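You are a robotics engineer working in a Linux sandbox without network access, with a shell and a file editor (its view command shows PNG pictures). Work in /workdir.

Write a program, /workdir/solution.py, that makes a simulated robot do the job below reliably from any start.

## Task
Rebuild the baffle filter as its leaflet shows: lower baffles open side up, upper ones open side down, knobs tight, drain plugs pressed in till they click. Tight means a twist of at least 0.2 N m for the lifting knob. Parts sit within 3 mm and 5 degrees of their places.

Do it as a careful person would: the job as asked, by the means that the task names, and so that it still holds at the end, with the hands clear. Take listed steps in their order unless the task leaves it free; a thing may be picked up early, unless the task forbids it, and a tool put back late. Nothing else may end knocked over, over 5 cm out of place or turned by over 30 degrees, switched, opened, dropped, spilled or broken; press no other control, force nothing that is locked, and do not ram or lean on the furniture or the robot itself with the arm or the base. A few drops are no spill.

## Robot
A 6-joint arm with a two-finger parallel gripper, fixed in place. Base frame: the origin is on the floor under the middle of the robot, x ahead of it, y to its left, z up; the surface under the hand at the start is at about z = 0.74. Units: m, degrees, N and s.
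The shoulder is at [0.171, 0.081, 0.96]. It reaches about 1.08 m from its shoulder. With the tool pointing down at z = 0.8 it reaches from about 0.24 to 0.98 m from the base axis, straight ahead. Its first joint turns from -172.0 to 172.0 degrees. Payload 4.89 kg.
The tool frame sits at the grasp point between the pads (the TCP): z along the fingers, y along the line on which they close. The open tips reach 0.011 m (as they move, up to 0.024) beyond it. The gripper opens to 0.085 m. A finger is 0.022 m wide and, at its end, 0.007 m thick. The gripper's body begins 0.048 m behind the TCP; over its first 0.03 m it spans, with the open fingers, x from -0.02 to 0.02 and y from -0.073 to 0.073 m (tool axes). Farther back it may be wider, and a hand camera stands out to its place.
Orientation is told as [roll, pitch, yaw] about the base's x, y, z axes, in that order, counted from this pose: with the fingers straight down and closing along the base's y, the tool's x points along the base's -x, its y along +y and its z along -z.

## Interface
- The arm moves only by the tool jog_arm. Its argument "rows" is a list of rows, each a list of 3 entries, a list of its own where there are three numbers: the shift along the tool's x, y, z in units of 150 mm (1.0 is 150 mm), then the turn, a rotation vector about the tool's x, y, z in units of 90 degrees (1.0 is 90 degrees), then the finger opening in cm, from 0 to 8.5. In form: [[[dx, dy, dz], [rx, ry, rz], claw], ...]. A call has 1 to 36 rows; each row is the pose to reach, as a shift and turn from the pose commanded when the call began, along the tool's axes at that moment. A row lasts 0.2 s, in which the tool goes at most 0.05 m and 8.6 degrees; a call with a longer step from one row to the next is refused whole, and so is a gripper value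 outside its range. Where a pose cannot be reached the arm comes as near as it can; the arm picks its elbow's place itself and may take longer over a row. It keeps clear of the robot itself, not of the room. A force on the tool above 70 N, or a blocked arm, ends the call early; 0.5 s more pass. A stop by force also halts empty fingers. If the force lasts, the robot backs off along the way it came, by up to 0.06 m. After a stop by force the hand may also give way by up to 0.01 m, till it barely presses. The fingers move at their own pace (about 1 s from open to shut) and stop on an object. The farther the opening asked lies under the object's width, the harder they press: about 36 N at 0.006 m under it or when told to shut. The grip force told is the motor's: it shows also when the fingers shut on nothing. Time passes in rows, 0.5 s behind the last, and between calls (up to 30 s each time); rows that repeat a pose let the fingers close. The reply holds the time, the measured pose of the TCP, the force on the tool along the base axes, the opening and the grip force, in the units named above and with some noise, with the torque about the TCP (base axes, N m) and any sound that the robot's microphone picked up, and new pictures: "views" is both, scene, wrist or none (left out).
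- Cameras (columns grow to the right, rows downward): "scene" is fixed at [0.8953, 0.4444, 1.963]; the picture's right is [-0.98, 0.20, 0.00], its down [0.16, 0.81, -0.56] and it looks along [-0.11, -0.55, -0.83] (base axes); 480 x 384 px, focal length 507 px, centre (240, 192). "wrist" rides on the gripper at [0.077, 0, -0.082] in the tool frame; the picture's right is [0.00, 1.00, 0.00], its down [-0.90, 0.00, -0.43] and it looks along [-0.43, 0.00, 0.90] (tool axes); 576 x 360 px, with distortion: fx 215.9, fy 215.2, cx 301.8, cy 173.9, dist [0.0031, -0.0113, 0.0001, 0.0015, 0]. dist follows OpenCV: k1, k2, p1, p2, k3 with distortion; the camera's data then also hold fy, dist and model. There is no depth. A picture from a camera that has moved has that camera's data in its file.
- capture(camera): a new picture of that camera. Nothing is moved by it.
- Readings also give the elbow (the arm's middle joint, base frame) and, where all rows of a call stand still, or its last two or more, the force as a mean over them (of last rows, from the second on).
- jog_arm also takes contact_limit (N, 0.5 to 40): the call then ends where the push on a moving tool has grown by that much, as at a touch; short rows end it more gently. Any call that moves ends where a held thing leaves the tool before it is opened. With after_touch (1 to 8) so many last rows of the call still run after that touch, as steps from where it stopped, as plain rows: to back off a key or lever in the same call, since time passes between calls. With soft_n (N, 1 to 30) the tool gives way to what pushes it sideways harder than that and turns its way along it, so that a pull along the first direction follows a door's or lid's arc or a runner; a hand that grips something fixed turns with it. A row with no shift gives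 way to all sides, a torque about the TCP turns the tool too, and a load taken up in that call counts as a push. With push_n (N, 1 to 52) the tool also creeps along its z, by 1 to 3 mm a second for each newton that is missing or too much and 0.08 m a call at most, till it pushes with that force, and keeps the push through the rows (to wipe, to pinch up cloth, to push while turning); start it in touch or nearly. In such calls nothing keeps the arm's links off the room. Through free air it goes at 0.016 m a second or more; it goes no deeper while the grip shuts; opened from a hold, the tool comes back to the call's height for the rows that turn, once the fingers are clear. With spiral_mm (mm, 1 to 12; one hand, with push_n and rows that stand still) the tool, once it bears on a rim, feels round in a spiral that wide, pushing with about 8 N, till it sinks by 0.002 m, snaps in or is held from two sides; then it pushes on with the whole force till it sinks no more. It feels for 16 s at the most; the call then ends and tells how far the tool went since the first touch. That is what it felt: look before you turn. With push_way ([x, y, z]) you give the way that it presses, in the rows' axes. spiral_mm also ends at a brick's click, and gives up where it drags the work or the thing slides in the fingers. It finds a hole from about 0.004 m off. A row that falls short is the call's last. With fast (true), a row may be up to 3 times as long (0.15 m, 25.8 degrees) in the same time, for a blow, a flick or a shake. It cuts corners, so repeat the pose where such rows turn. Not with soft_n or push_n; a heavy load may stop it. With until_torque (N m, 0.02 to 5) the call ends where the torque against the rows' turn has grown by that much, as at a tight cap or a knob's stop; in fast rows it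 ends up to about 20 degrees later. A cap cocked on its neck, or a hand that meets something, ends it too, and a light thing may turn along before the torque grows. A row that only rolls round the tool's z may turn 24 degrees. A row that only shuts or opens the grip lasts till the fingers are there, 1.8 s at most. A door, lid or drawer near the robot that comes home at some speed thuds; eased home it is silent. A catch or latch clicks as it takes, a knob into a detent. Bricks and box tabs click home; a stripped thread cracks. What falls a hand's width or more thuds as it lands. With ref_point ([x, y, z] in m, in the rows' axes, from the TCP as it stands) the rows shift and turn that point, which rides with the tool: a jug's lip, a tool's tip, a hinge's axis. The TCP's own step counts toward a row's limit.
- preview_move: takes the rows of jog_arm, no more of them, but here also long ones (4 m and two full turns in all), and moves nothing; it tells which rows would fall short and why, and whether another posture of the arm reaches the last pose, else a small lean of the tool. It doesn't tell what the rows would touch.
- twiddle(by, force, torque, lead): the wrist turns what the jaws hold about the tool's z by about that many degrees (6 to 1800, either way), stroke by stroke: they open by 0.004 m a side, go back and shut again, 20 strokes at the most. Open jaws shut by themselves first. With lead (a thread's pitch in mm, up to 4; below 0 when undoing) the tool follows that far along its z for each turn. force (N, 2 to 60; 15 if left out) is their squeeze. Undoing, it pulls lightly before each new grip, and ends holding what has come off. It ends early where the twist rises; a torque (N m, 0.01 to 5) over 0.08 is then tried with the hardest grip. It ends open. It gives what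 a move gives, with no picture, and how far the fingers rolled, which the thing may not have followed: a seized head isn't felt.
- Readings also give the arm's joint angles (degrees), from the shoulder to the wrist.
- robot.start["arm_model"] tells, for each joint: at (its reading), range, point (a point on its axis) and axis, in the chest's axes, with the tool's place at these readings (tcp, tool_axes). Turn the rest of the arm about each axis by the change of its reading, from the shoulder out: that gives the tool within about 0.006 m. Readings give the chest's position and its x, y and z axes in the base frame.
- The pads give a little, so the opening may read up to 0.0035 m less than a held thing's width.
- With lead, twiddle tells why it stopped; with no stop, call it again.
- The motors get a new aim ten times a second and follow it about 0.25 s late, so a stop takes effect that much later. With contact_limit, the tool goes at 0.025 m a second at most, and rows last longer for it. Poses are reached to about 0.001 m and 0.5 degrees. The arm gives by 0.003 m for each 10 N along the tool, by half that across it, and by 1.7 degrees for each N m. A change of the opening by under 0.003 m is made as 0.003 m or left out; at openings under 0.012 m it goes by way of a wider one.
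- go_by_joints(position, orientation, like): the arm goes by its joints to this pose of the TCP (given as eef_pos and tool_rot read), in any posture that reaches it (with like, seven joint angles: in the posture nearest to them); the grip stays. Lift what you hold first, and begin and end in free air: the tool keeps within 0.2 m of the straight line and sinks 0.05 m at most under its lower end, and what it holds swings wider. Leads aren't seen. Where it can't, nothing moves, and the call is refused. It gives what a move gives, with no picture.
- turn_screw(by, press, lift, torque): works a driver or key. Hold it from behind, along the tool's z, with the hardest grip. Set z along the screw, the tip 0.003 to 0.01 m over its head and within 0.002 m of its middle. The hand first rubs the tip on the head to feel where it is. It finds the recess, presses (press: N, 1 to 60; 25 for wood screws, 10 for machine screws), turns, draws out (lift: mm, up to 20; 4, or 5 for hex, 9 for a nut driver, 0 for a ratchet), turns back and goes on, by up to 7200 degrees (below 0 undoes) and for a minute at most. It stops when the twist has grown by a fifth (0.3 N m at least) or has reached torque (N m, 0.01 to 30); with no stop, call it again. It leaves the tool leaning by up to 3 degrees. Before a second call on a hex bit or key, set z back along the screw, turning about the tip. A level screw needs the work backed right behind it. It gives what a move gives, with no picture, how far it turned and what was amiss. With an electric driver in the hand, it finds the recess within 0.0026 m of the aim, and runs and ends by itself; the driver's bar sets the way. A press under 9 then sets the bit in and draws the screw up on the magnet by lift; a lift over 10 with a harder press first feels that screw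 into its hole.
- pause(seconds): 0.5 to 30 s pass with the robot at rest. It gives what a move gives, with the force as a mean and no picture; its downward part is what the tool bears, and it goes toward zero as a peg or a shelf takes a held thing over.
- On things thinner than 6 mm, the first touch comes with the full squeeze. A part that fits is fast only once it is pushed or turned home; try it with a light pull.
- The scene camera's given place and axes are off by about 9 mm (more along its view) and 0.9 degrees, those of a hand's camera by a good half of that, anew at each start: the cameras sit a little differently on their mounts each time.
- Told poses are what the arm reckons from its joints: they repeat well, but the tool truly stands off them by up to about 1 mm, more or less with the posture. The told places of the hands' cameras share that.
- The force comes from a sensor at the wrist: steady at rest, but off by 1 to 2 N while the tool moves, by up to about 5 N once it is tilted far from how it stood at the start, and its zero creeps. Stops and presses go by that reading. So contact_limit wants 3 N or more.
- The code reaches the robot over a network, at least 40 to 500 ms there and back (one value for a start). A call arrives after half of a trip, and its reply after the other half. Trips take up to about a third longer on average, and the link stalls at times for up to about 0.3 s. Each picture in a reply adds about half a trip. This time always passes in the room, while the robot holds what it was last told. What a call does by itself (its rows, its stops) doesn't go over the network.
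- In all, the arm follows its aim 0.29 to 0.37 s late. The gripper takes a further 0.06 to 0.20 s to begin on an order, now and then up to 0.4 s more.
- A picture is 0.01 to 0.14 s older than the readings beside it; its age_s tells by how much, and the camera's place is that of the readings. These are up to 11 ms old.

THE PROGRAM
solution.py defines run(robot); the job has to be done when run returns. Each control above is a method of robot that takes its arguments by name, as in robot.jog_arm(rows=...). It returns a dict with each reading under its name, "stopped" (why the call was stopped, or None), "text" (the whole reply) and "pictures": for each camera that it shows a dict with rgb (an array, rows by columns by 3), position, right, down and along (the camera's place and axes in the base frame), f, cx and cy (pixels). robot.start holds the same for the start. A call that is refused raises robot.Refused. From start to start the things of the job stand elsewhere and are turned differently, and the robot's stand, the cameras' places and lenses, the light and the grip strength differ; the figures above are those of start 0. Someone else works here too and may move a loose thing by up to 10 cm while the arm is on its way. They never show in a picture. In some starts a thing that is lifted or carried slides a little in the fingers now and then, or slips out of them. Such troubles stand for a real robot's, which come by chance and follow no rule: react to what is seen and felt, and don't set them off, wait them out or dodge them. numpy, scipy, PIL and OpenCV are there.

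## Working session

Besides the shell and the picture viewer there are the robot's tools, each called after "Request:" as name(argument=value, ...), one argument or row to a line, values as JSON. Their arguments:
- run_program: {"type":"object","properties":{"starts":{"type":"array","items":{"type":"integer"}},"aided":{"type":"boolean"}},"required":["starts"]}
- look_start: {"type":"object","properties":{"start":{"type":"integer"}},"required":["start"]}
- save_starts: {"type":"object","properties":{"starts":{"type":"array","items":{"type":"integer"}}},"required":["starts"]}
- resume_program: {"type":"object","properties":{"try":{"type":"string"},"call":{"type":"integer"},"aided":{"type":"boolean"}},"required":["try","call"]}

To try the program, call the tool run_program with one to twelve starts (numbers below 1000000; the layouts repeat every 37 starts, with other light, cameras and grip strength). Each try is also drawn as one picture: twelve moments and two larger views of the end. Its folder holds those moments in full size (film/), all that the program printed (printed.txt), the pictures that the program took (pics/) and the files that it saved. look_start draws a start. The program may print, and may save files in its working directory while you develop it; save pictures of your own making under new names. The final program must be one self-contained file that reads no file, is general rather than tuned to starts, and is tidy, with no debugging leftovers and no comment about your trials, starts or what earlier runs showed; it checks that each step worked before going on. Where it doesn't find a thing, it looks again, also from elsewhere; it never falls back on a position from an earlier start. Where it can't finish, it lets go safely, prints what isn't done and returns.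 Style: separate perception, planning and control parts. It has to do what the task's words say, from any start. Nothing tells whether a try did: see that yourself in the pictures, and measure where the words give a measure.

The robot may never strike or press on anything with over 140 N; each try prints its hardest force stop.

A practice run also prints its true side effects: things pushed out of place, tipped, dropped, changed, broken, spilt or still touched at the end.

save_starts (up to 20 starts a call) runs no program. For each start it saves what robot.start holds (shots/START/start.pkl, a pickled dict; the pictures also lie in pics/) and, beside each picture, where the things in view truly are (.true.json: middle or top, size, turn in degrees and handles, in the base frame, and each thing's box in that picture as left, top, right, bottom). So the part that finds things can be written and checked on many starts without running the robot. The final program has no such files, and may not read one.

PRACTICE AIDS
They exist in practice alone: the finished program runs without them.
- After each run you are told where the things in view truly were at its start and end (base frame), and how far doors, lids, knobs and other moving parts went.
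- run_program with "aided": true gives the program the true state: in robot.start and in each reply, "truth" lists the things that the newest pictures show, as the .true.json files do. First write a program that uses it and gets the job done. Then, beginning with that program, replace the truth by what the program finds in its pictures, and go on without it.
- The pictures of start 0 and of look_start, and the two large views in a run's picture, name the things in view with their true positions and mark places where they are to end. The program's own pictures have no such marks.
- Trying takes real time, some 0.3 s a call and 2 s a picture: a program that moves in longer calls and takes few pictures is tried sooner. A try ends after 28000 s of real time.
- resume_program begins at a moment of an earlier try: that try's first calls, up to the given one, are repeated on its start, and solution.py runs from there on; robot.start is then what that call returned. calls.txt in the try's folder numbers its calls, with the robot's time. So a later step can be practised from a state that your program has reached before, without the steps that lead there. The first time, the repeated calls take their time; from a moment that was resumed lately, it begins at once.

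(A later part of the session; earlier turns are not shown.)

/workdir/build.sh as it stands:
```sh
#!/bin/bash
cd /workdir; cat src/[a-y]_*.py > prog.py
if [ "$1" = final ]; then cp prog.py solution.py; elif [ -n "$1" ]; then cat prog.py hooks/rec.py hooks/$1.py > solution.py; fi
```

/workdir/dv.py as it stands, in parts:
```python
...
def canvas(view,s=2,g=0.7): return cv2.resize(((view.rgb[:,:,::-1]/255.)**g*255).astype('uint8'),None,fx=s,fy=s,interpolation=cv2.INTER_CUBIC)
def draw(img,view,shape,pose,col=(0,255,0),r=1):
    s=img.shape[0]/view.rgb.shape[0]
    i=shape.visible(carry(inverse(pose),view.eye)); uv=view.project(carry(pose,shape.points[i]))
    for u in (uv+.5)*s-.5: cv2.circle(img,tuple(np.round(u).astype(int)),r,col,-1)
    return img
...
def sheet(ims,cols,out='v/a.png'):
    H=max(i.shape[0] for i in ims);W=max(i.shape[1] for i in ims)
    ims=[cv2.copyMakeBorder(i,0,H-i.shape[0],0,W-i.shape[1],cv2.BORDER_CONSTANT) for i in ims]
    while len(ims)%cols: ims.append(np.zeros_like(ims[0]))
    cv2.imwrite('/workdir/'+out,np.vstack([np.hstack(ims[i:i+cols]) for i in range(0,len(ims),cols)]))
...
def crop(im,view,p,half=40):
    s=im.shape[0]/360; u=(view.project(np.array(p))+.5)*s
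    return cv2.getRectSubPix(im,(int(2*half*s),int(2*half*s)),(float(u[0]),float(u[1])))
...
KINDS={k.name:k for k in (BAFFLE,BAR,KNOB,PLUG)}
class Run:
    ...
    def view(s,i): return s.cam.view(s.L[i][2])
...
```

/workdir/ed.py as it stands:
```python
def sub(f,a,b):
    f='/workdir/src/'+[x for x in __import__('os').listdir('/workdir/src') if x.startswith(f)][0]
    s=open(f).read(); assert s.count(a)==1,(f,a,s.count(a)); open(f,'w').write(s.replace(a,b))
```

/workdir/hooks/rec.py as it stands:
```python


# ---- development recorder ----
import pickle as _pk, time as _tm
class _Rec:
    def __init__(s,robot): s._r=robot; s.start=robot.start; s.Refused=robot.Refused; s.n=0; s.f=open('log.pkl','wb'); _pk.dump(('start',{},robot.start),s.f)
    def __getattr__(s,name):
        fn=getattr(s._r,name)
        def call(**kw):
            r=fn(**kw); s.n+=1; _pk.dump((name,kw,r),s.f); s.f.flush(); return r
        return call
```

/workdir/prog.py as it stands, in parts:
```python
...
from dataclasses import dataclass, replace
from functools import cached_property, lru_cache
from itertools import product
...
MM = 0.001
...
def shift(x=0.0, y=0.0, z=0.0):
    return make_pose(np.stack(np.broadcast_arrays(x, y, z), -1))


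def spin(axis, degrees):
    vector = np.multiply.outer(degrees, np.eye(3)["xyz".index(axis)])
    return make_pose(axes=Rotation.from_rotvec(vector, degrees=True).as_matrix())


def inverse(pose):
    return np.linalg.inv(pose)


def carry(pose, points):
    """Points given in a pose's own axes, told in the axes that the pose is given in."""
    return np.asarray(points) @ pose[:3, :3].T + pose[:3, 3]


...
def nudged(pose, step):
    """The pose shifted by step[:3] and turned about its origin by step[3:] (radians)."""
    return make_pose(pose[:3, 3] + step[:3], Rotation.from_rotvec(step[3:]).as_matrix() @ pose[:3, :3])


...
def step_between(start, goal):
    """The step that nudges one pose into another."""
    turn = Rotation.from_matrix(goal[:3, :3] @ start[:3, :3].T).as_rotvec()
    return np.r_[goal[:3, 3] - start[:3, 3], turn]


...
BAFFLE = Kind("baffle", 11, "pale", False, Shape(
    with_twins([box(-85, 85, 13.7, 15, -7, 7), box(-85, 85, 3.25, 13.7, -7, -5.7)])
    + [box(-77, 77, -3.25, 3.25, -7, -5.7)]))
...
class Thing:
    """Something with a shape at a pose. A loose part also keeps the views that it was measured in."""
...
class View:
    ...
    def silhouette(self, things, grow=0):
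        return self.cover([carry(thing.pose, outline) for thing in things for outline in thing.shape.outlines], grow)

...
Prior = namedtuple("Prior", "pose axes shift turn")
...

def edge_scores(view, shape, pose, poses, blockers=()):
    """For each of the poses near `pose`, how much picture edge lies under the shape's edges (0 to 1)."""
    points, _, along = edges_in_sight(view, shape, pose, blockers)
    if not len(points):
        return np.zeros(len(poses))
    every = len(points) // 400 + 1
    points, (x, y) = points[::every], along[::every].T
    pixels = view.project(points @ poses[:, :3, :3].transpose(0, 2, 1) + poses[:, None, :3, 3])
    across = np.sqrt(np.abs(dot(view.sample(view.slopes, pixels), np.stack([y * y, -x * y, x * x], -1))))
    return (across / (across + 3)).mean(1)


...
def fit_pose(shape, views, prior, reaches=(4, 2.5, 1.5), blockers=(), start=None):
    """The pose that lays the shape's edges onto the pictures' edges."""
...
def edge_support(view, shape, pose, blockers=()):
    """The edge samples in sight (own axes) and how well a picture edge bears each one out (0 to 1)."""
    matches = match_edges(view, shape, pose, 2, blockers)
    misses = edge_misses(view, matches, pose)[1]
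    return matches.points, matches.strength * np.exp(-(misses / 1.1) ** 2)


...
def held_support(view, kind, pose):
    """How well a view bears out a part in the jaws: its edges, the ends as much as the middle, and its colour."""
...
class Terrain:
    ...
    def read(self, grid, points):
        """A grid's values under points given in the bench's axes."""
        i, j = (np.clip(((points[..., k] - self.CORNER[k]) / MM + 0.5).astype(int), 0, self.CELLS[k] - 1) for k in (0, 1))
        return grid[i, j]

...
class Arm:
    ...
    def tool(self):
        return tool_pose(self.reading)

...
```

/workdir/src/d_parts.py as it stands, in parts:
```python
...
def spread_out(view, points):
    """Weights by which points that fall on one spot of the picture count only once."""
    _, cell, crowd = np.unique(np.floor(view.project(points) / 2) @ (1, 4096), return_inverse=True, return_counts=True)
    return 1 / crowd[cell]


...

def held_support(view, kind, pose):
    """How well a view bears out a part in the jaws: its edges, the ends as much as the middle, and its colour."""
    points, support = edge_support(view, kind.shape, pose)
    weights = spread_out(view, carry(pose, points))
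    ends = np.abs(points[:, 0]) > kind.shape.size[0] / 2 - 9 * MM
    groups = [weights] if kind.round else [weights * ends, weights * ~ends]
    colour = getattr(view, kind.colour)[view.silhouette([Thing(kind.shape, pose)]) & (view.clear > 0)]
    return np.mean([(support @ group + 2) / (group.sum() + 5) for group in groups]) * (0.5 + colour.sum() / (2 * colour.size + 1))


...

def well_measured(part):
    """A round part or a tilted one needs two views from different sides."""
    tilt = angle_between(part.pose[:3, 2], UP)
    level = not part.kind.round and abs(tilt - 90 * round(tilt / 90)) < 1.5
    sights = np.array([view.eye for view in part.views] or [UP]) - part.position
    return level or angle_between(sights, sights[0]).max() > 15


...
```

```bash
cd /workdir; export OMP_NUM_THREADS=1 OPENBLAS_NUM_THREADS=1; cat > t.py <<'E'
from dv import *
R=Run('016_start39'); ims=[]
H={n:(h0,h1) for n,k,h0,h1,s in R.S['held']}; h0=H[48][0]
for n in (48,51,54):
    v=R.view(n); tool=v.hand.pose; pads=tool@shift(z=.02); out=[]
    for pitch in np.arange(-7,7.1,1):
        st=pads@spin('y',pitch)@inverse(pads)@tool@h0
        p=fit_pose(BAFFLE.shape,[v],Prior(st,pads[:3,:3],(2,.3,.5),(.5,.1,.3)),(2.5,1.5,1.5)); s=step_between(h0,inverse(tool)@p)
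        out.append((held_support(v,BAFFLE,p),pitch,p,s))
    print(n,' '.join(f"{o[1]:.0f}:{o[0]:.2f}" for o in out)); b=max(out,key=lambda o:o[0]); print('   ',np.round(b[3][:3]*1000,1),np.round(np.degrees(b[3][3:]),1))
    for pose in (tool@h0,b[2]):
        im=draw(canvas(v,5),v,BAFFLE.shape,pose); ims.append(np.vstack([crop(im,v,carry(tool@h0,(s*.08,0,0)),hh)[:, :] if hh==36 else cv2.resize(crop(im,v,carry(tool@h0,(s*.08,0,0)),hh),(360,360)) for s,hh in ((1,50),(-1,50))]))
sheet(ims,4)
E
python3 t.py
```

```text
48 -7:0.38 -6:0.39 -5:0.38 -4:0.45 -3:0.44 -2:0.44 -1:0.49 0:0.49 1:0.46 2:0.44 3:0.44 4:0.50 5:0.44 6:0.38 7:0.39
    [ 0.2 -0.4  0.3] [ 0.1  4.  -0.1]
51 -7:0.42 -6:0.42 -5:0.43 -4:0.47 -3:0.46 -2:0.49 -1:0.50 0:0.44 1:0.45 2:0.49 3:0.43 4:0.41 5:0.40 6:0.40 7:0.38
    [ 0.  -0.3  0.4] [ 0.2 -1.   0.1]
54 -7:0.49 -6:0.46 -5:0.47 -4:0.53 -3:0.44 -2:0.42 -1:0.41 0:0.39 1:0.37 2:0.35 3:0.36 4:0.35 5:0.33 6:0.32 7:0.30
    [-0.  -0.1 -0.4] [ 0.1 -4.   0.1]
```

View /workdir/v/a.png

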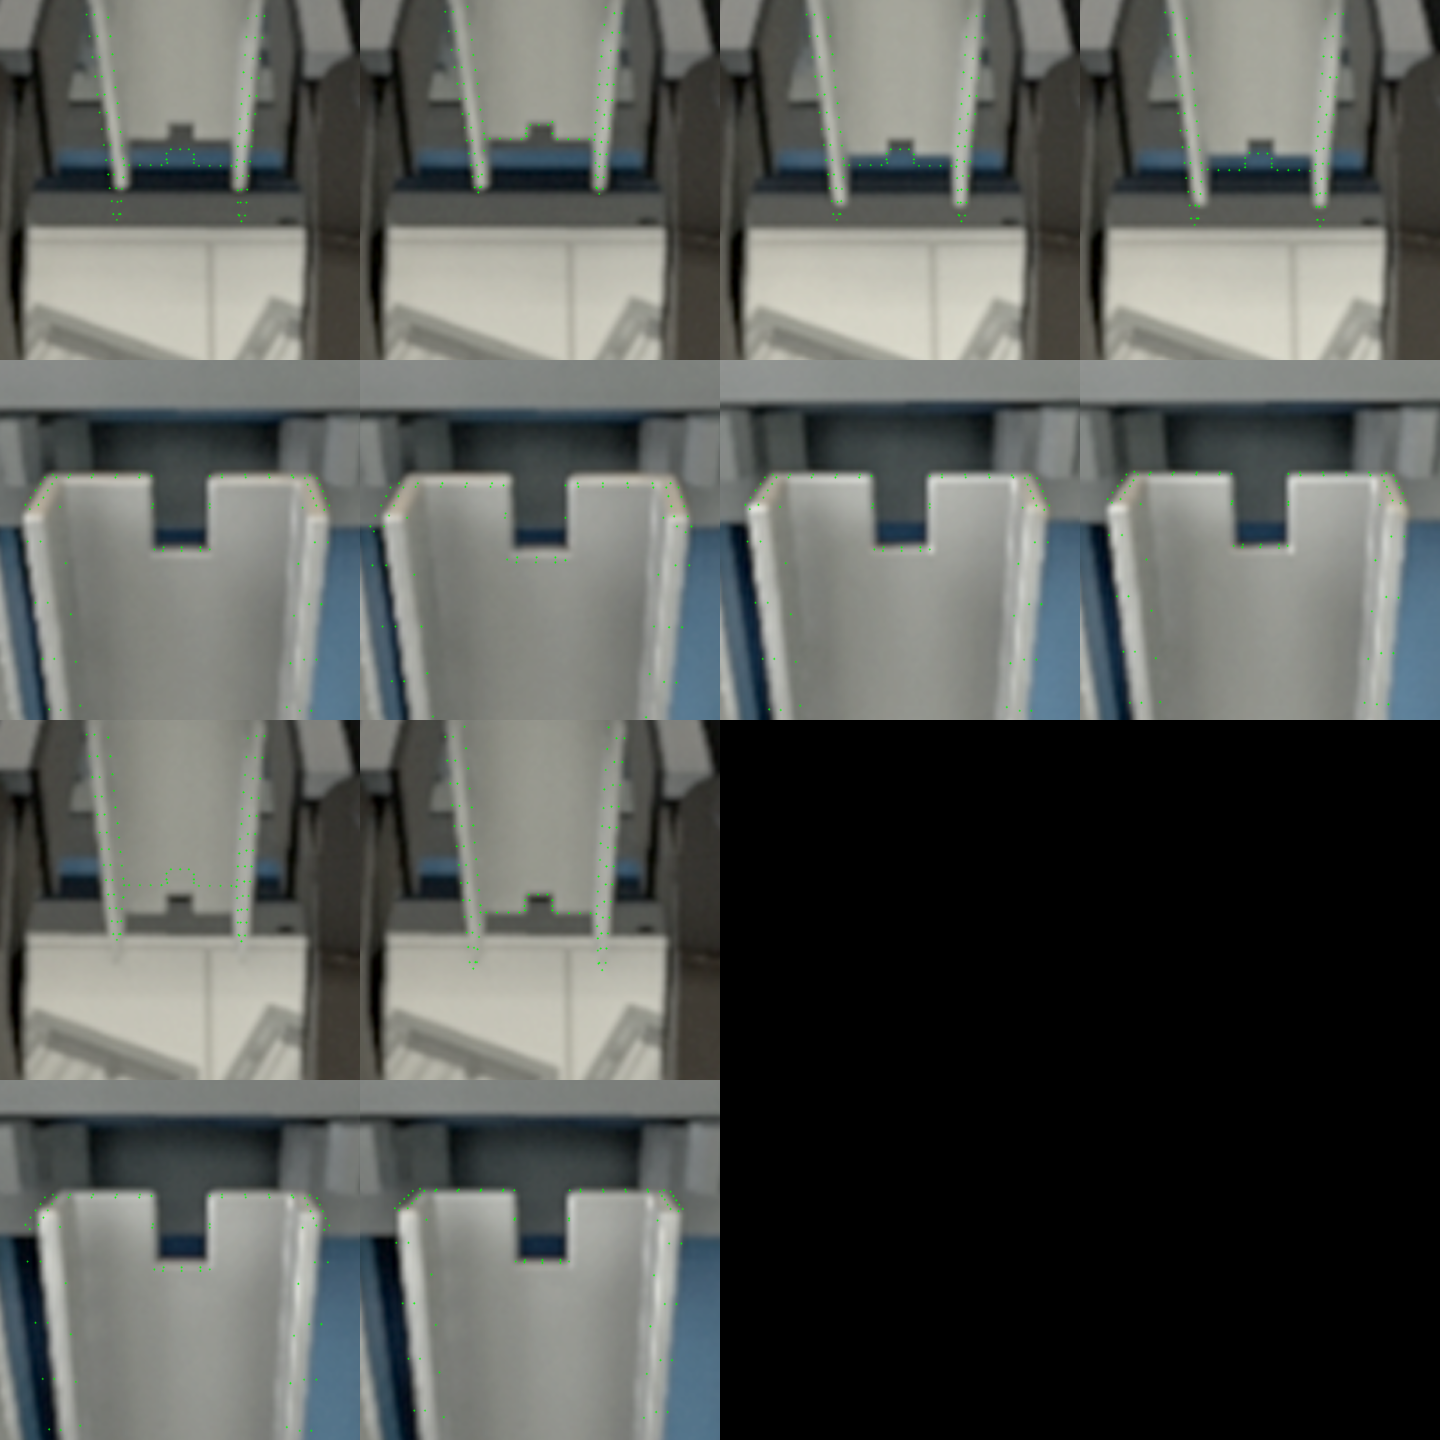

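```bash
cd /workdir; export OMP_NUM_THREADS=1 OPENBLAS_NUM_THREADS=1; python3 - <<'E'
from ed import sub
sub('b_','''def edge_scores(view, shape, pose, poses, blockers=()):
    """For each of the poses near `pose`, how much picture edge lies under the shape's edges (0 to 1)."""''','''def edge_scores(view, shape, pose, poses, blockers=(), groups=None):
    """For each of the poses near `pose`, how much picture edge lies under the shape's edges (0 to 1).

    `groups` sorts edge samples into groups that are to count alike.
    """''')
sub('b_','''    return (across / (across + 3)).mean(1)
''','''    members = [np.ones(len(points))] if groups is None else groups(points)
    return np.mean([across / (across + 3) @ group / (group.sum() + 2) for group in members], axis=0)
''')
s=open('src/d_parts.py').read()
a=s.index('def held_support'); b=s.index('def well_measured')
s=s[:a]+'''def stretches(kind, points):
    """Edge samples in groups: those at either end of a long part, and the rest."""
    ends = np.sign(points[:, 0]) * (np.abs(points[:, 0]) > kind.shape.size[0] / 2 - 9 * MM) * (not kind.round)
    return [ends == side for side in ((0,) if kind.round else (-1, 0, 1))]


def held_support(view, kind, pose):
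    """How well a view bears out a part in the jaws: its edges, each end as much as the middle, and its colour."""
    points, support = edge_support(view, kind.shape, pose)
    groups = [group * spread_out(view, carry(pose, points)) for group in stretches(kind, points)]
    colour = getattr(view, kind.colour)[view.silhouette([Thing(kind.shape, pose)]) & (view.clear > 0)]
    edges = np.mean([(support @ group + 2) / (group.sum() + 5) for group in groups])
    return edges * (0.5 + colour.sum() / (2 * colour.size + 1))


def measure_held(view, kind, held):
    """The pose of the part in the jaws, in the tool's axes, when it was last at `held`; and its edge support.

    The pads let it slide and pivot only in their own plane. One picture does not tell how far away a small
    part is, so that is left as it was.
    """
    tool, shape = view.hand.pose, kind.shape
    pads = tool @ shift(z=0.02)
    if kind.round:
        x, _, z = held[:3, 3] - carry(inverse(tool), view.eye)
        pads = tool @ shift(*held[:3, 3]) @ spin("y", np.degrees(np.arctan2(x, z)))

    def best(pose, xs=(0,), zs=(0,), pitches=(0,)):
        x, z, pitch = np.array(list(product(xs, zs, pitches))).T
        poses = pads @ shift(x * MM, 0, z * MM) @ spin("y", pitch) @ inverse(pads) @ pose
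        return poses[edge_scores(view, shape, pose, poses, groups=partial(stretches, kind)).argmax()]

    def fitted(start, doubt):
        prior = Prior(start, pads[:3, :3], (1, 0.3, 0.05 if kind.round else 0.5), (0.5, 1.5, 0.3))
        pose = fit_pose(shape, [view], prior, (2.5, 1.5, 1.5))
        return held_support(view, kind, pose) - doubt, pose

    fits = [fitted(tool @ held, 0)]
    if kind.round:
        fits += [fitted(best(tool @ held, np.arange(-9, 9.1, 0.5), pitches=[pitch]), 0.04 + abs(pitch) / 250)
                 for pitch in range(-25, 26, 5)]
    else:
        fits += [fitted(best(fits[0][1], range(-10, 11), range(-2, 10), np.arange(-1.5, 2) + pitch), 0.03 + abs(pitch) / 300)
                 for pitch in range(-12, 13, 4)]
    if not kind.round and max(score for score, _ in fits) < 0.5:
        for middle in range(-90, 91, 20):
            far = pads @ shift(middle * MM) @ inverse(pads) @ fits[0][1]
            fits.append(fitted(best(far, range(-10, 11), pitches=range(-6, 7)), 0.1))
    pose = max(fits, key=lambda fit: fit[0])[1]
    return nudged(held, step_between(held, inverse(tool) @ pose) * (1, 0, 1, 0, 1, 0)), held_support(view, kind, pose)


'''+s[b:]
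open('src/d_parts.py','w').write(s)
sub('a_','cached_property, lru_cache','cached_property, lru_cache, partial')
E
./build.sh; cat > t5.py <<'E'
from dv import *
for name in sys.argv[1:]:
    R=Run(name); print(name); small=[]
    for n,k,h0,h1,s in R.S['held']:
        v=R.view(n); kind=KINDS[k]; t=time.time(); p,sup=measure_held(v,kind,h0); a=step_between(h0,p); b=step_between(h0,h1); t=time.time()-t
        up='up' if (v.hand.pose@h0)[2,2]>0 else 'dn'
        if max(abs(a[[0,2]]).max(),abs(b[[0,2]]).max())<.001 and max(abs(a[4]),abs(b[4]))<.03 and sup>.5: small.append(sup); continue
        print(f" {n} {k[:4]} {up} x{h0[0,3]*1000:.0f} new {a[0]*1000:.1f},{a[2]*1000:.1f},{np.degrees(a[4]):.1f} s{sup:.2f} | old {b[0]*1000:.1f},{b[2]*1000:.1f},{np.degrees(b[4]):.1f} s{s:.2f} {t:.1f}s")
    print('  small',len(small),np.round(min(small),2))
E
python3 t5.py 016_start71 016_start39 016_start96 015 014_start76 014_start82 012 013
```

```text
016_start71
 53 baff up x42 new -0.2,0.2,0.2 s0.45 | old 39.0,3.6,-1.6 s0.50 0.2s
  small 5 0.65
016_start39
 48 baff up x-8 new 0.3,5.6,0.9 s0.58 | old 0.1,-0.4,-0.0 s0.50 0.2s
 54 baff up x-7 new -0.8,0.6,-5.9 s0.57 | old -0.8,0.7,-6.0 s0.55 0.2s
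 95 baff dn x-9 new 0.3,2.7,1.9 s0.80 | old 0.2,0.5,0.7 s0.79 0.1s
 111 baff dn x-10 new 0.1,2.5,1.9 s0.81 | old 0.1,0.5,1.1 s0.79 0.1s
 207 knob up x-6 new -0.0,0.0,-2.1 s0.45 | old -0.0,0.0,-2.1 s0.44 0.1s
 214 knob up x0 new 0.2,0.1,0.0 s0.47 | old 0.2,0.1,0.0 s0.47 0.1s
  small 17 0.52
016_start96
 51 baff up x-11 new 0.4,-0.2,-0.0 s0.49 | old 0.4,0.1,0.1 s0.49 0.3s
 59 baff up x-8 new 1.2,1.9,-6.6 s0.48 | old -0.2,-0.1,-0.4 s0.43 0.3s
  small 20 0.5
015
 63 baff up x-22 new 0.2,-0.3,-2.4 s0.58 | old 0.9,0.0,-0.4 s0.57 0.1s
 171 knob up x-5 new -0.2,-0.1,0.2 s0.25 | old -0.2,-0.1,0.2 s0.24 0.1s
  small 13 0.58
014_start76
 30 baff up x-10 new 1.2,9.7,2.7 s0.41 | old 0.9,1.8,3.3 s0.37 0.2s
 83 baff up x-11 new 0.3,3.2,1.0 s0.68 | old 0.3,3.0,1.1 s0.62 0.2s
 90 baff up x-10 new 1.5,-1.9,3.2 s0.64 | old -0.4,-0.6,3.3 s0.54 0.2s
 93 baff up x-11 new 2.1,3.7,-1.7 s0.61 | old 0.2,-0.9,0.7 s0.57 0.2s
 96 baff up x-10 new 3.0,0.8,0.1 s0.60 | old 0.0,-0.9,-0.4 s0.57 0.2s
 99 baff up x-10 new 3.1,1.0,0.4 s0.62 | old 3.1,0.8,0.6 s0.54 0.2s
 102 baff up x-7 new -3.1,1.3,-0.4 s0.58 | old -3.2,0.4,0.1 s0.54 0.2s
 110 baff up x-10 new 0.1,4.8,-3.1 s0.64 | old -0.0,3.8,-2.4 s0.59 0.2s
 170 baff up x-9 new 0.0,-1.4,-0.5 s0.66 | old 0.0,-0.7,-0.9 s0.65 0.2s
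  small 30 0.56
014_start82
 18 baff up x-10 new 0.2,-1.3,-0.1 s0.59 | old 0.2,-0.1,-0.9 s0.56 0.2s
 42 baff up x-10 new 0.4,-1.4,0.4 s0.57 | old 0.4,0.0,-0.5 s0.53 0.2s
 105 keep up x-45 new 0.4,-1.0,-1.4 s0.56 | old 0.3,-0.3,-0.9 s0.57 0.1s
 120 keep up x-44 new 0.1,0.0,-0.3 s0.49 | old 0.1,0.1,-0.1 s0.55 0.2s
 129 knob up x-9 new 0.2,0.2,-1.2 s0.48 | old 0.2,0.3,-1.2 s0.47 0.1s
 140 knob up x-5 new 2.6,2.4,1.8 s0.43 | old -2.0,7.0,1.7 s0.50 0.1s
 203 drai up x-6 new -0.0,-0.0,5.0 s0.61 | old -6.9,9.4,15.5 s0.51 0.1s
  small 15 0.5
012
 59 baff up x-25 new 5.8,8.5,-0.8 s0.30 | old 0.7,0.1,-0.4 s0.21 0.2s
 332 drai up x-5 new 0.8,0.6,-0.0 s0.63 | old 1.0,0.2,-0.0 s0.63 0.1s
 339 drai up x-7 new 0.2,0.2,0.2 s0.49 | old -2.0,3.3,2.2 s0.53 0.1s
 359 drai up x-6 new -0.1,-0.1,0.3 s0.47 | old -0.4,0.0,0.3 s0.58 0.1s
  small 20 0.52
013
  small 6 0.51
```

```bash
cd /workdir; ls; wc -l src/*; cat build.sh; ls hooks; ls -d */ | head -50
```

```text
build.sh
corr5.npy
dimframe.py
dimparts.py
dv.py
ed.py
explore_base.py
fitlib.py
framefit.pkl
framefit2.pkl
geo.py
hooks
mask5.npy
mont.py
pics
prog.py
replay.py
runs
sh.py
shots
solution.py
src
start0
stats.py
t.py
t2.py
t3.py
t4.py
t5.py
t6.py
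t7.py
t8.py
t9.py
tp.py
tq.py
v
   304 src/a_geometry.py
   305 src/b_view.py
    97 src/c_bench.py
   356 src/d_parts.py
   234 src/g_space.py
   261 src/h_moves.py
   129 src/m_control.py
   451 src/t_job.py
  2137 total
#!/bin/bash
cd /workdir; cat src/[a-y]_*.py > prog.py
if [ "$1" = final ]; then cp prog.py solution.py; elif [ -n "$1" ]; then cat prog.py hooks/rec.py hooks/$1.py > solution.py; fi
dbg.py
plug.py
rec.py
survey.py
hooks/
pics/
runs/
shots/
src/
start0/
v/
```

```bash
cd /workdir; cat src/t_job*
```

```text
# =====================================================================================
# Job
# =====================================================================================

class Setback(Exception):
    """A step did not work and may be tried again."""


class Blocked(Setback):
    """A part does not go into its seat."""


class NoWay(Setback):
    """The arm cannot get from where it is to where it should go."""


class Stuck(Exception):
    """The job cannot go on."""


# Stretches of the bench (x range, y range) that the hand's camera takes in at one look.
USUAL_PLACES = [((-0.22, 0.27), (0.18, 0.48)), ((0.03, 0.2), (-0.18, 0.18)),
                ((-0.25, 0.25), (-0.42, -0.15)), ((-0.3, 0.33), (-0.6, -0.38))]
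OTHER_PLACES = [((0.1, 0.35), (-0.55, -0.22)), ((-0.42, -0.15), (-0.58, -0.2)), ((-0.42, -0.15), (-0.2, 0.2)),
                ((-0.42, -0.15), (0.2, 0.58)), ((-0.2, 0.15), (0.4, 0.6)), ((0.1, 0.35), (0.22, 0.58)),
                ((-0.2, 0.08), (-0.24, 0.24))]


class Scout:
    """Takes the hand about the bench and keeps the stock up to date from what its camera sees."""

    def __init__(self, robot):
        self.robot, self.arm = robot, Arm(robot)
        self.camera, self.kinematics = WristCamera(robot.start), Kinematics(robot.start)
        self.stock = None
        self.eyes = defaultdict(list)

    def space(self, margin=1):
        return Space(self.kinematics, self.stock.terrain(), margin)

    def view(self):
        return self.camera.view(self.arm.reading)

    def travel(self, goal, opening=None, load=(), space=None, picture=False):
        width = self.arm.width if opening is None else max(opening, self.arm.width)
        legs = (space or self.space()).route(self.arm.aim, goal, width, load)
        if legs is None:
            self.arm.lift(0.03)
            inward = unit((self.stock.frame.position - self.arm.aim[:3, 3]) * (1, 1, 0)) if self.stock else UP
            self.arm.feel([shift(*inward * 0.04) @ self.arm.aim], 10)
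            raise NoWay("there is no free way")
        self.arm.travel(legs, opening, picture)

    def go(self, goal, opening=None, load=(), space=None):
        """Travel to a pose and give the view from there."""
        self.travel(goal, opening, load, space, picture=True)
        return self.view()

    def look_at(self, points, space=None, **wishes):
        """A view of the points, or None if the camera cannot get to see them."""
        space = space or self.space()
        goal = space.viewpoint(points, self.camera.lens, self.arm.aim, **wishes)
        return None if goal is None else self.go(goal, FULLY_OPEN, space=space)

    def look_over(self, place):
        """A view of a stretch of the bench, each time from another side."""
        view = self.look_at(carry(self.stock.bench, level_grid(*place)), tried=self.eyes[place])
        if view is not None:
            self.eyes[place].append(view.eye)
        return view

    def find_bench(self):
        picture = self.robot.start["pictures"]["scene"]
        for _ in range(3):
            bench = find_bench([View(picture, told_camera(picture))], shift(0.55, 0, TABLE_HEIGHT + MAT_THICKNESS),
                               (0.7, 1.1), range(0, 180, 3))
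            if bench is not None:
                return bench
            self.arm.travel([np.stack([self.arm.aim, raised(self.arm.aim, 0.05) @ shift(x=0.08)])])
            picture = self.robot.capture(camera="scene")["pictures"]["scene"]
        raise Stuck("the mat is not in sight")

    def find_frame(self, bench):
        """Look at the frame from several sides, which also shows how the camera sits. Gives its pose and the views."""
        space, views, sightings = Space(self.kinematics, Terrain(bench, [])), [], []
        over_frame = bench @ shift(x=-0.065)
        for count, side in enumerate((None, 90, 0, -90, -45, 45, 0, 90, 0, -90)):
            outline = carry(over_frame, level_grid((-0.11, 0.11), (-0.17, 0.17)))
            view = self.view() if side is None else self.look_at(outline, space, yaws=[heading(bench) + side])
            sighting = None if view is None else find_frame(view, bench)
            if sighting is not None:
                views, sightings = [*views[-3:], view], [*sightings[-3:], sighting]
                over_frame = sighting @ spin("z", 90)
            if len(views) >= 3 and count % 3 == 0:
                frame = self.camera.calibrate(views, sightings)
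                if frame is not None:
                    return frame, views
        raise Stuck("the frame is not found")

    def survey(self):
        bench = self.find_bench()
        frame, frame_views = self.find_frame(bench)
        self.stock = Stock(bench, frame)
        views = [view for view in map(self.look_over, USUAL_PLACES[::-1]) if view is not None]
        closer = find_bench(frame_views + views, bench, (0.3, 0.56), np.arange(-4, 4.1, 0.5))
        self.stock.bench = bench if closer is None else closer
        for view in sorted(views, key=lambda view: abs(carry(inverse(bench), view.eye)[1])):
            self.stock.update(view)

    def search(self, seat, near):
        """Look about, nearest places first, till a part for the seat turns up that was not known."""
        known = self.stock.suited(seat)
        for part in self.stock.loose:
            if part.kind is seat.kind:
                part.views = ()
        x, y, _ = carry(inverse(self.stock.bench), near)
        around = ((x - 0.13, min(x + 0.13, BACK_WALL)), (max(y - 0.13, RIGHT_WALL), y + 0.13))
        places = sorted(USUAL_PLACES + OTHER_PLACES, key=lambda place: np.linalg.norm(np.mean(place, 1) - (x, y)))
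        for place in [around, *places]:
            view = self.look_over(place)
            if view is not None:
                self.stock.update(view)
            if any(part not in known for part in self.stock.suited(seat)):
                return

    def inspect(self, seat, near, tried=()):
        """Look whether a part lies in the seat, or astray near a point. Gives the camera's place."""
        stock, (x, y, _) = self.stock, carry(inverse(self.stock.bench), near)
        view = self.look_at(carry(stock.bench, level_grid((x - 0.11, x + 0.11), (y - 0.11, y + 0.11))), tried=tried)
        if view is None:
            return near
        if stock.track_frame(view) and any(stock.shows_seated([view], seat, height) for height in {0, seat.rest}):
            stock.filled.append(seat)
        else:
            count = stock.count(seat.kind)
            stock.update(view)
            if stock.count(seat.kind) <= count:
                stock.find_stray(seat.kind, view, near)
        return view.eye

    def retrieve(self, seat, near):
        """Find a part that was lost near a point: there from several sides, then on the frame, then anywhere."""
        count, eyes = self.stock.count(seat.kind), []
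        for place in (near, near, self.stock.frame.position, near):
            eyes.append(self.inspect(seat, place, eyes))
            if self.stock.count(seat.kind) > count:
                return
        self.search(seat, near)

    def refind_frame(self, held, load):
        """Rise above the mat and find the frame where it now stands."""
        space = self.space()
        for x, y in ((-0.15, 0), (-0.15, 0.1), (-0.15, -0.1), (-0.03, 0)):
            above = space.upright_at(carry(self.stock.bench, (x, y, 0.24)), self.arm.aim)
            self.arm.lift(max(above[2, 3] - self.arm.aim[2, 3], 0))
            view = self.go(above, load=load)
            if self.stock.refind_frame(view, [Thing(held.shape, view.hand.pose @ held.pose)]):
                return
        raise Stuck("the frame is no longer found")


class Fitter:
    """Picks parts up and brings them to their seats."""

    TRIES = 10

    def __init__(self, scout):
        self.scout, self.arm, self.stock = scout, scout.arm, scout.stock
        self.failures, self.last_seen = [], {}
        self.counted = 0    # how many parts of the kind in work were known before the move
        self.held = self.grasp = None    # the part in the jaws, posed in the tool's axes, and how it was taken

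    @property
    def load(self):
        return [carry(self.held.pose, self.held.shape.points[::5])]

    def plan(self, parts, seat):
        return next_move(self.scout.kinematics, self.stock, self.arm.aim, self.failures, parts, seat)

    def choose(self, seat):
        """The next move for a seat, with a stray part first; if no known part allows one, look for more."""
        strays = [part for part in self.stock.loose if part is self.stock.stray and part.kind is seat.kind]
        move = self.plan(strays, seat) or self.plan(self.stock.suited(seat), seat)
        if move is None:
            self.scout.search(seat, self.last_seen.get(seat.kind, self.stock.frame.position))
            move = self.plan(self.stock.suited(seat), seat)
        if move is None:
            raise Setback(f"no {seat.kind.name} is found that the hand can take")
        self.counted = self.stock.count(seat.kind)
        return move

    def approach(self, move, seat):
        """Come up to the part and measure it from near by. Gives the move as it then has to be."""
        part = move.part
        for _ in range(4):
            self.last_seen[part.kind], self.grasp = part.position, move.grasp
            self.stock.update(self.scout.go(move.grasp.tool @ shift(z=-LOOK_BACK), move.grasp.opening), part)
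            if part in self.stock.loose and not well_measured(part):
                view = self.scout.look_at(carry(part.pose, part.shape.points[::20]), tried=[part.views[0].eye])
                if view is not None:
                    self.stock.update(view, part)
            if part not in self.stock.loose or part not in (*self.stock.suited(seat), self.stock.stray):
                raise Setback(f"the {part.kind.name} is not as it was seen")
            move = self.plan([part], seat)
            if move is None:
                raise Setback(f"the {part.kind.name} cannot be taken")
            behind = move.grasp.tool @ shift(z=-LOOK_BACK)
            if distance(behind, self.arm.aim) < 0.03 and turn_between(behind, self.arm.aim) < 20:
                return move
        self.scout.go(behind, move.grasp.opening)
        return move

    def pick(self, move):
        arm, grasp = self.arm, move.grasp
        behind = grasp.tool @ shift(z=-LOOK_BACK)
        if grasp.opening != arm.opening or distance(behind, arm.aim) > 4 * MM:
            arm.follow(arm.line([behind], 0.02, grasp.opening))
        if arm.feel([grasp.tool @ shift(z=-LOOK_BACK / 2), grasp.tool], 5):
            if distance(arm.tool, grasp.tool) > 3 * MM:
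                self.failures.append(grasp.tool)
                arm.follow(arm.line([behind], 0.02))
                raise Setback(f"the fingers met something beside the {move.part.kind.name}")
            arm.lift(0.5 * MM)
        short = (inverse(arm.tool) @ grasp.tool)[:3, 3] * (1, 0, 1)
        arm.grip(0)
        if not self.grips(grasp):
            self.failures.append(grasp.tool)
            arm.grip(min(release_opening(arm.width), grasp.opening))
            arm.follow(arm.line([behind], 0.02))
            raise Setback(f"the jaws missed the {move.part.kind.name}")
        self.stock.loose.remove(move.part)
        self.held, self.grasp = replace(move.part, pose=shift(*short) @ grasp.held), grasp

    def grips(self, grasp):
        fitting = max(grasp.width - 3.8 * MM, EMPTY) < self.arm.width < grasp.width + 2.5 * MM
        return fitting and self.arm.reading["grip_force"] > 5

    def bring(self, goal):
        """Carry the part to a tool pose and see how it sits in the jaws there. Gives the view, or None if it isn't seen."""
        view = self.scout.go(goal, load=self.load)
        pose, support = measure_held(view, self.held.kind, self.held.pose)
        if not self.grips(self.grasp) or support < 0.33:
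            return None
        self.held.pose = pose
        return view

    def let_go(self):
        """Open the jaws and draw back. Gives the part where it was left and the view of it."""
        part, self.held = replace(self.held, pose=self.arm.tool @ self.held.pose, views=()), None
        self.last_seen[part.kind] = part.position
        return part, self.draw_back(release_opening(max(self.grasp.width, self.arm.width)))

    def draw_back(self, opening):
        arm = self.arm
        arm.grip(opening)
        away = [arm.aim @ shift(z=-12 * MM), arm.aim @ shift(z=-LOOK_BACK)]
        if arm.follow(arm.line(away[:1], 6 * MM) + [(pose, opening) for pose in paced(np.stack(away), 0.03, 6)], True):
            arm.hold_still()
        arm.true_up()
        return self.scout.view()

    def set_down(self, move):
        """Put the part on a free spot and measure it there."""
        kind, place = self.held.kind, move.tool @ move.grasp.held
        self.bring(raised(move.tool, 25 * MM))
        goal = tool_for(place[None], self.held.pose, kind, move.tool)
        goal = goal if self.scout.kinematics.posture(goal, slack=1).reachable else move.tool
        self.arm.feel([raised(goal, 12 * MM), raised(goal, -4 * MM)], 4)
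        part, view = self.let_go()
        self.stock.loose.append(part)
        self.stock.update(view, part)

    def line_up(self, seat, tool):
        """Hold the part over its seat and measure both. Gives the tool pose that brings it to rest there."""
        for _ in range(3):
            view = self.bring(raised(tool, seat.hover))
            if view is None:
                raise Setback(f"the {seat.kind.name} is not in the jaws as it was")
            found = self.stock.track_frame(view, [Thing(self.held.shape, view.hand.pose @ self.held.pose)])
            if not found:
                self.scout.refind_frame(self.held, self.load)
            tool = tool_for(raised(self.stock.frame.pose @ seat.poses, seat.rest), self.held.pose, seat.kind, tool)
            if not self.scout.space(margin=-1.5).fits(raised(tool, seat.drop + 2 * MM)[None], [self.grasp.width])[0]:
                raise Setback(f"the {seat.kind.name} cannot be seated as it is held")
            if found:
                return tool
        raise Setback("the frame cannot be measured")

    def lower(self, seat, tool, force):
        """Lower the part till it rests or the fingers have no more room. Tells whether it is in its seat by then."""
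        arm, lowest = self.arm, -2.5 * MM
        if seat.drop:
            lowest = min(lowest + self.scout.space().shortfall(raised(tool, lowest)[None], self.grasp.width)[0], seat.drop)
        self.last_seen[seat.kind] = carry(tool, self.held.position)
        touched = arm.feel([raised(tool, seat.hover - 8 * MM), raised(tool, lowest)], force)
        if not self.grips(self.grasp):
            raise Setback(f"the {seat.kind.name} has left the jaws")
        if seat.kind.round and "sank" not in (arm.press(9, spiral_mm=5)["stopped"] or ""):
            return False
        is_in = arm.tool[2, 3] - tool[2, 3] < max(lowest + 2.5 * MM, seat.play)
        if is_in and touched and not seat.kind.round:
            arm.lift(0.6 * MM)
        return is_in

    def insert(self, seat, tool):
        """Lower the part into its seat; after a miss, more firmly and a little to either side."""
        for force, aside in ((5, 0), (9, 0), (9, 0.6 * MM), (9, -0.6 * MM)):
            tool = self.line_up(seat, tool)
            if self.lower(seat, shift(*self.stock.frame.pose[:3, :2].sum(1) * aside) @ tool, force):
                return
            self.arm.lift(15 * MM)
        raise Blocked(f"the {seat.kind.name} does not go in")

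    def shows(self, seat, view, height):
        """Whether a part is seen this high over its seat, if not in this view then together with one from elsewhere."""
        if self.stock.shows_seated([view], seat, height):
            return True
        outline = carry(self.stock.frame.pose @ seat.poses[0], seat.kind.shape.points[::20])
        other = self.scout.look_at(outline, tried=[view.eye])
        return other is not None and self.stock.track_frame(other) and self.stock.shows_seated([other, view], seat, height)

    def place(self, move):
        """Put the part in the jaws into its seat and see that it stays there."""
        seat = move.seat
        self.insert(seat, move.tool)
        part, view = self.let_go()
        self.stock.track_frame(view, [part])
        if not self.shows(seat, view, seat.rest):
            raise Setback(f"the {seat.kind.name} is not seen in its seat")
        self.stock.filled.append(seat)

    def come_over(self, seat, height, opening, roll):
        """Travel to just above the pose, fingers down, that has the fingertips this high over the seat. Gives that pose."""
        middle = carry(self.stock.frame.pose @ seat.poses[0], (0, 0, height + tip_depth(opening)))
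        tools = make_pose(middle) @ spin("z", range(0, 360, 5)) @ FINGERS_DOWN
        postures = self.scout.kinematics.posture(tools)
        tool = tools[np.argmin(np.abs(postures.roll - roll) + 1000 * ~postures.reachable)]
        self.scout.travel(raised(tool, 25 * MM), opening)
        return tool

    def screw_on(self, seat):
        """Run the knob that stands on its stud down, stroke by stroke, and tighten it. Tells whether it got tight."""
        arm, width = self.arm, KNOB.shape.size[0]
        loose, tight = release_opening(width), False
        if not arm.feel([self.come_over(seat, seat.rest - BITE[KNOB], loose, -165)], 5):
            for _ in range(14):
                stopped = arm.wind(165, width - 4.4 * MM, advance=THREAD_PITCH, until_torque=0.15)
                tight = bool(stopped) and arm.width > width - 3 * MM and self.tighten(loose)
                if tight:
                    break
                arm.wind(-165, loose)
        view = self.draw_back(loose)
        self.stock.track_frame(view)
        return tight and self.shows(seat, view, 0)

    def tighten(self, loose):
        """Turn the knob on in small steps with a fresh, hard grip. Tells whether its twist rose to tight."""
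        arm, twists = self.arm, [0]
        arm.grip(loose)
        if arm.roll > 60:
            arm.wind(60, loose)
        free = np.mean([arm.twist(0) for _ in range(2)])
        arm.grip(0)
        while arm.roll < 165 and np.mean(twists[-2:]) < TIGHT and (len(twists) < 8 or np.mean(twists[-4:]) > 0.06):
            twists.append(arm.twist(3) - free)
        return np.mean(twists[-2:]) >= TIGHT

    def press_home(self, seat):
        """Press the plug that stands in its socket with shut fingers. Tells whether it clicked down into its place."""
        arm = self.arm
        tool = self.come_over(seat, PLUG_TOP, 0, arm.roll)
        for force in (48, 52, 52):
            if not arm.feel([raised(tool, -4 * MM)], 4):
                break
            clicked = "heard" in arm.press(force)
            height = arm.tool[2, 3] - tool[2, 3]
            arm.lift(10 * MM)
            if abs(height) < (3 * MM if clicked else 1.5 * MM):
                return True
        return False

    def make_fast(self, seat):
        """Tighten a knob or press a plug home."""
        if seat.kind.round and not (self.screw_on(seat) if seat.kind is KNOB else self.press_home(seat)):
            self.stock.filled.pop()
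            raise Setback(f"the {seat.kind.name} does not get fast")

    def free_hand(self):
        """Rise, and put down whatever is still in the jaws."""
        arm = self.arm
        arm.lift(0.03)
        if self.held is not None and arm.grip(0) < EMPTY:
            stop, back = carry(arm.tool, self.held.position), self.last_seen[self.held.kind]
            self.last_seen[self.held.kind] = stop + (back - stop) * min(0.08 / np.linalg.norm(back - stop), 1)
            self.held = None
        if self.held is not None:
            grasp = self.grasp._replace(tool=arm.aim, held=self.held.pose)
            move = Planner(self.scout.kinematics, self.stock, arm.aim).put_away(self.held, grasp)
            if move is None:
                raise Stuck(f"there is no room to put the {self.held.kind.name} down")
            self.set_down(move)

    def regroup(self, seat, setback):
        """After a setback: empty the hand, and find out where a part that is missed has got to."""
        if isinstance(setback, NoWay) and self.grasp is not None:
            self.failures.append(self.grasp.tool)
        self.free_hand()
        if self.stock.count(seat.kind) < self.counted:
            self.scout.retrieve(seat, self.last_seen[seat.kind])
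        elif isinstance(setback, Blocked):
            self.scout.inspect(seat, (self.stock.frame.pose @ seat.poses[0])[:3, 3])
        self.counted = 0

    def fill(self, seat):
        """Go on, through setbacks, till a part sits fast in this seat."""
        setback = None
        for _ in range(self.TRIES):
            try:
                if setback is not None:
                    self.regroup(seat, setback)
                setback = None
                if not self.stock.holds(seat):
                    move = self.approach(self.choose(seat), seat)
                    self.pick(move)
                    self.set_down(move) if move.seat is None else self.place(move)
                if self.stock.holds(seat):
                    self.counted = self.stock.count(seat.kind)
                    return self.make_fast(seat)
            except (Setback, Interrupted) as error:
                setback = error
                print(f"{seat.name}: {setback}")
        raise Stuck(setback or "it took too many moves")


def run(robot):
    scout, fitter, to_do = Scout(robot), None, list(SEATS)
    try:
        scout.survey()
        fitter = Fitter(scout)
        while to_do:
            fitter.fill(to_do[0])
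            to_do.pop(0)
    except (Stuck, Setback, Interrupted, robot.Refused) as trouble:
        print(f"Stopped: {trouble}.")
        if fitter is not None:
            with suppress(Stuck, Setback, Interrupted, robot.Refused):
                fitter.free_hand()
    scout.arm.lift(0.08)
    print(f"Not done: {', '.join(seat.name for seat in to_do)}." if to_do else "The filter is rebuilt.")
```

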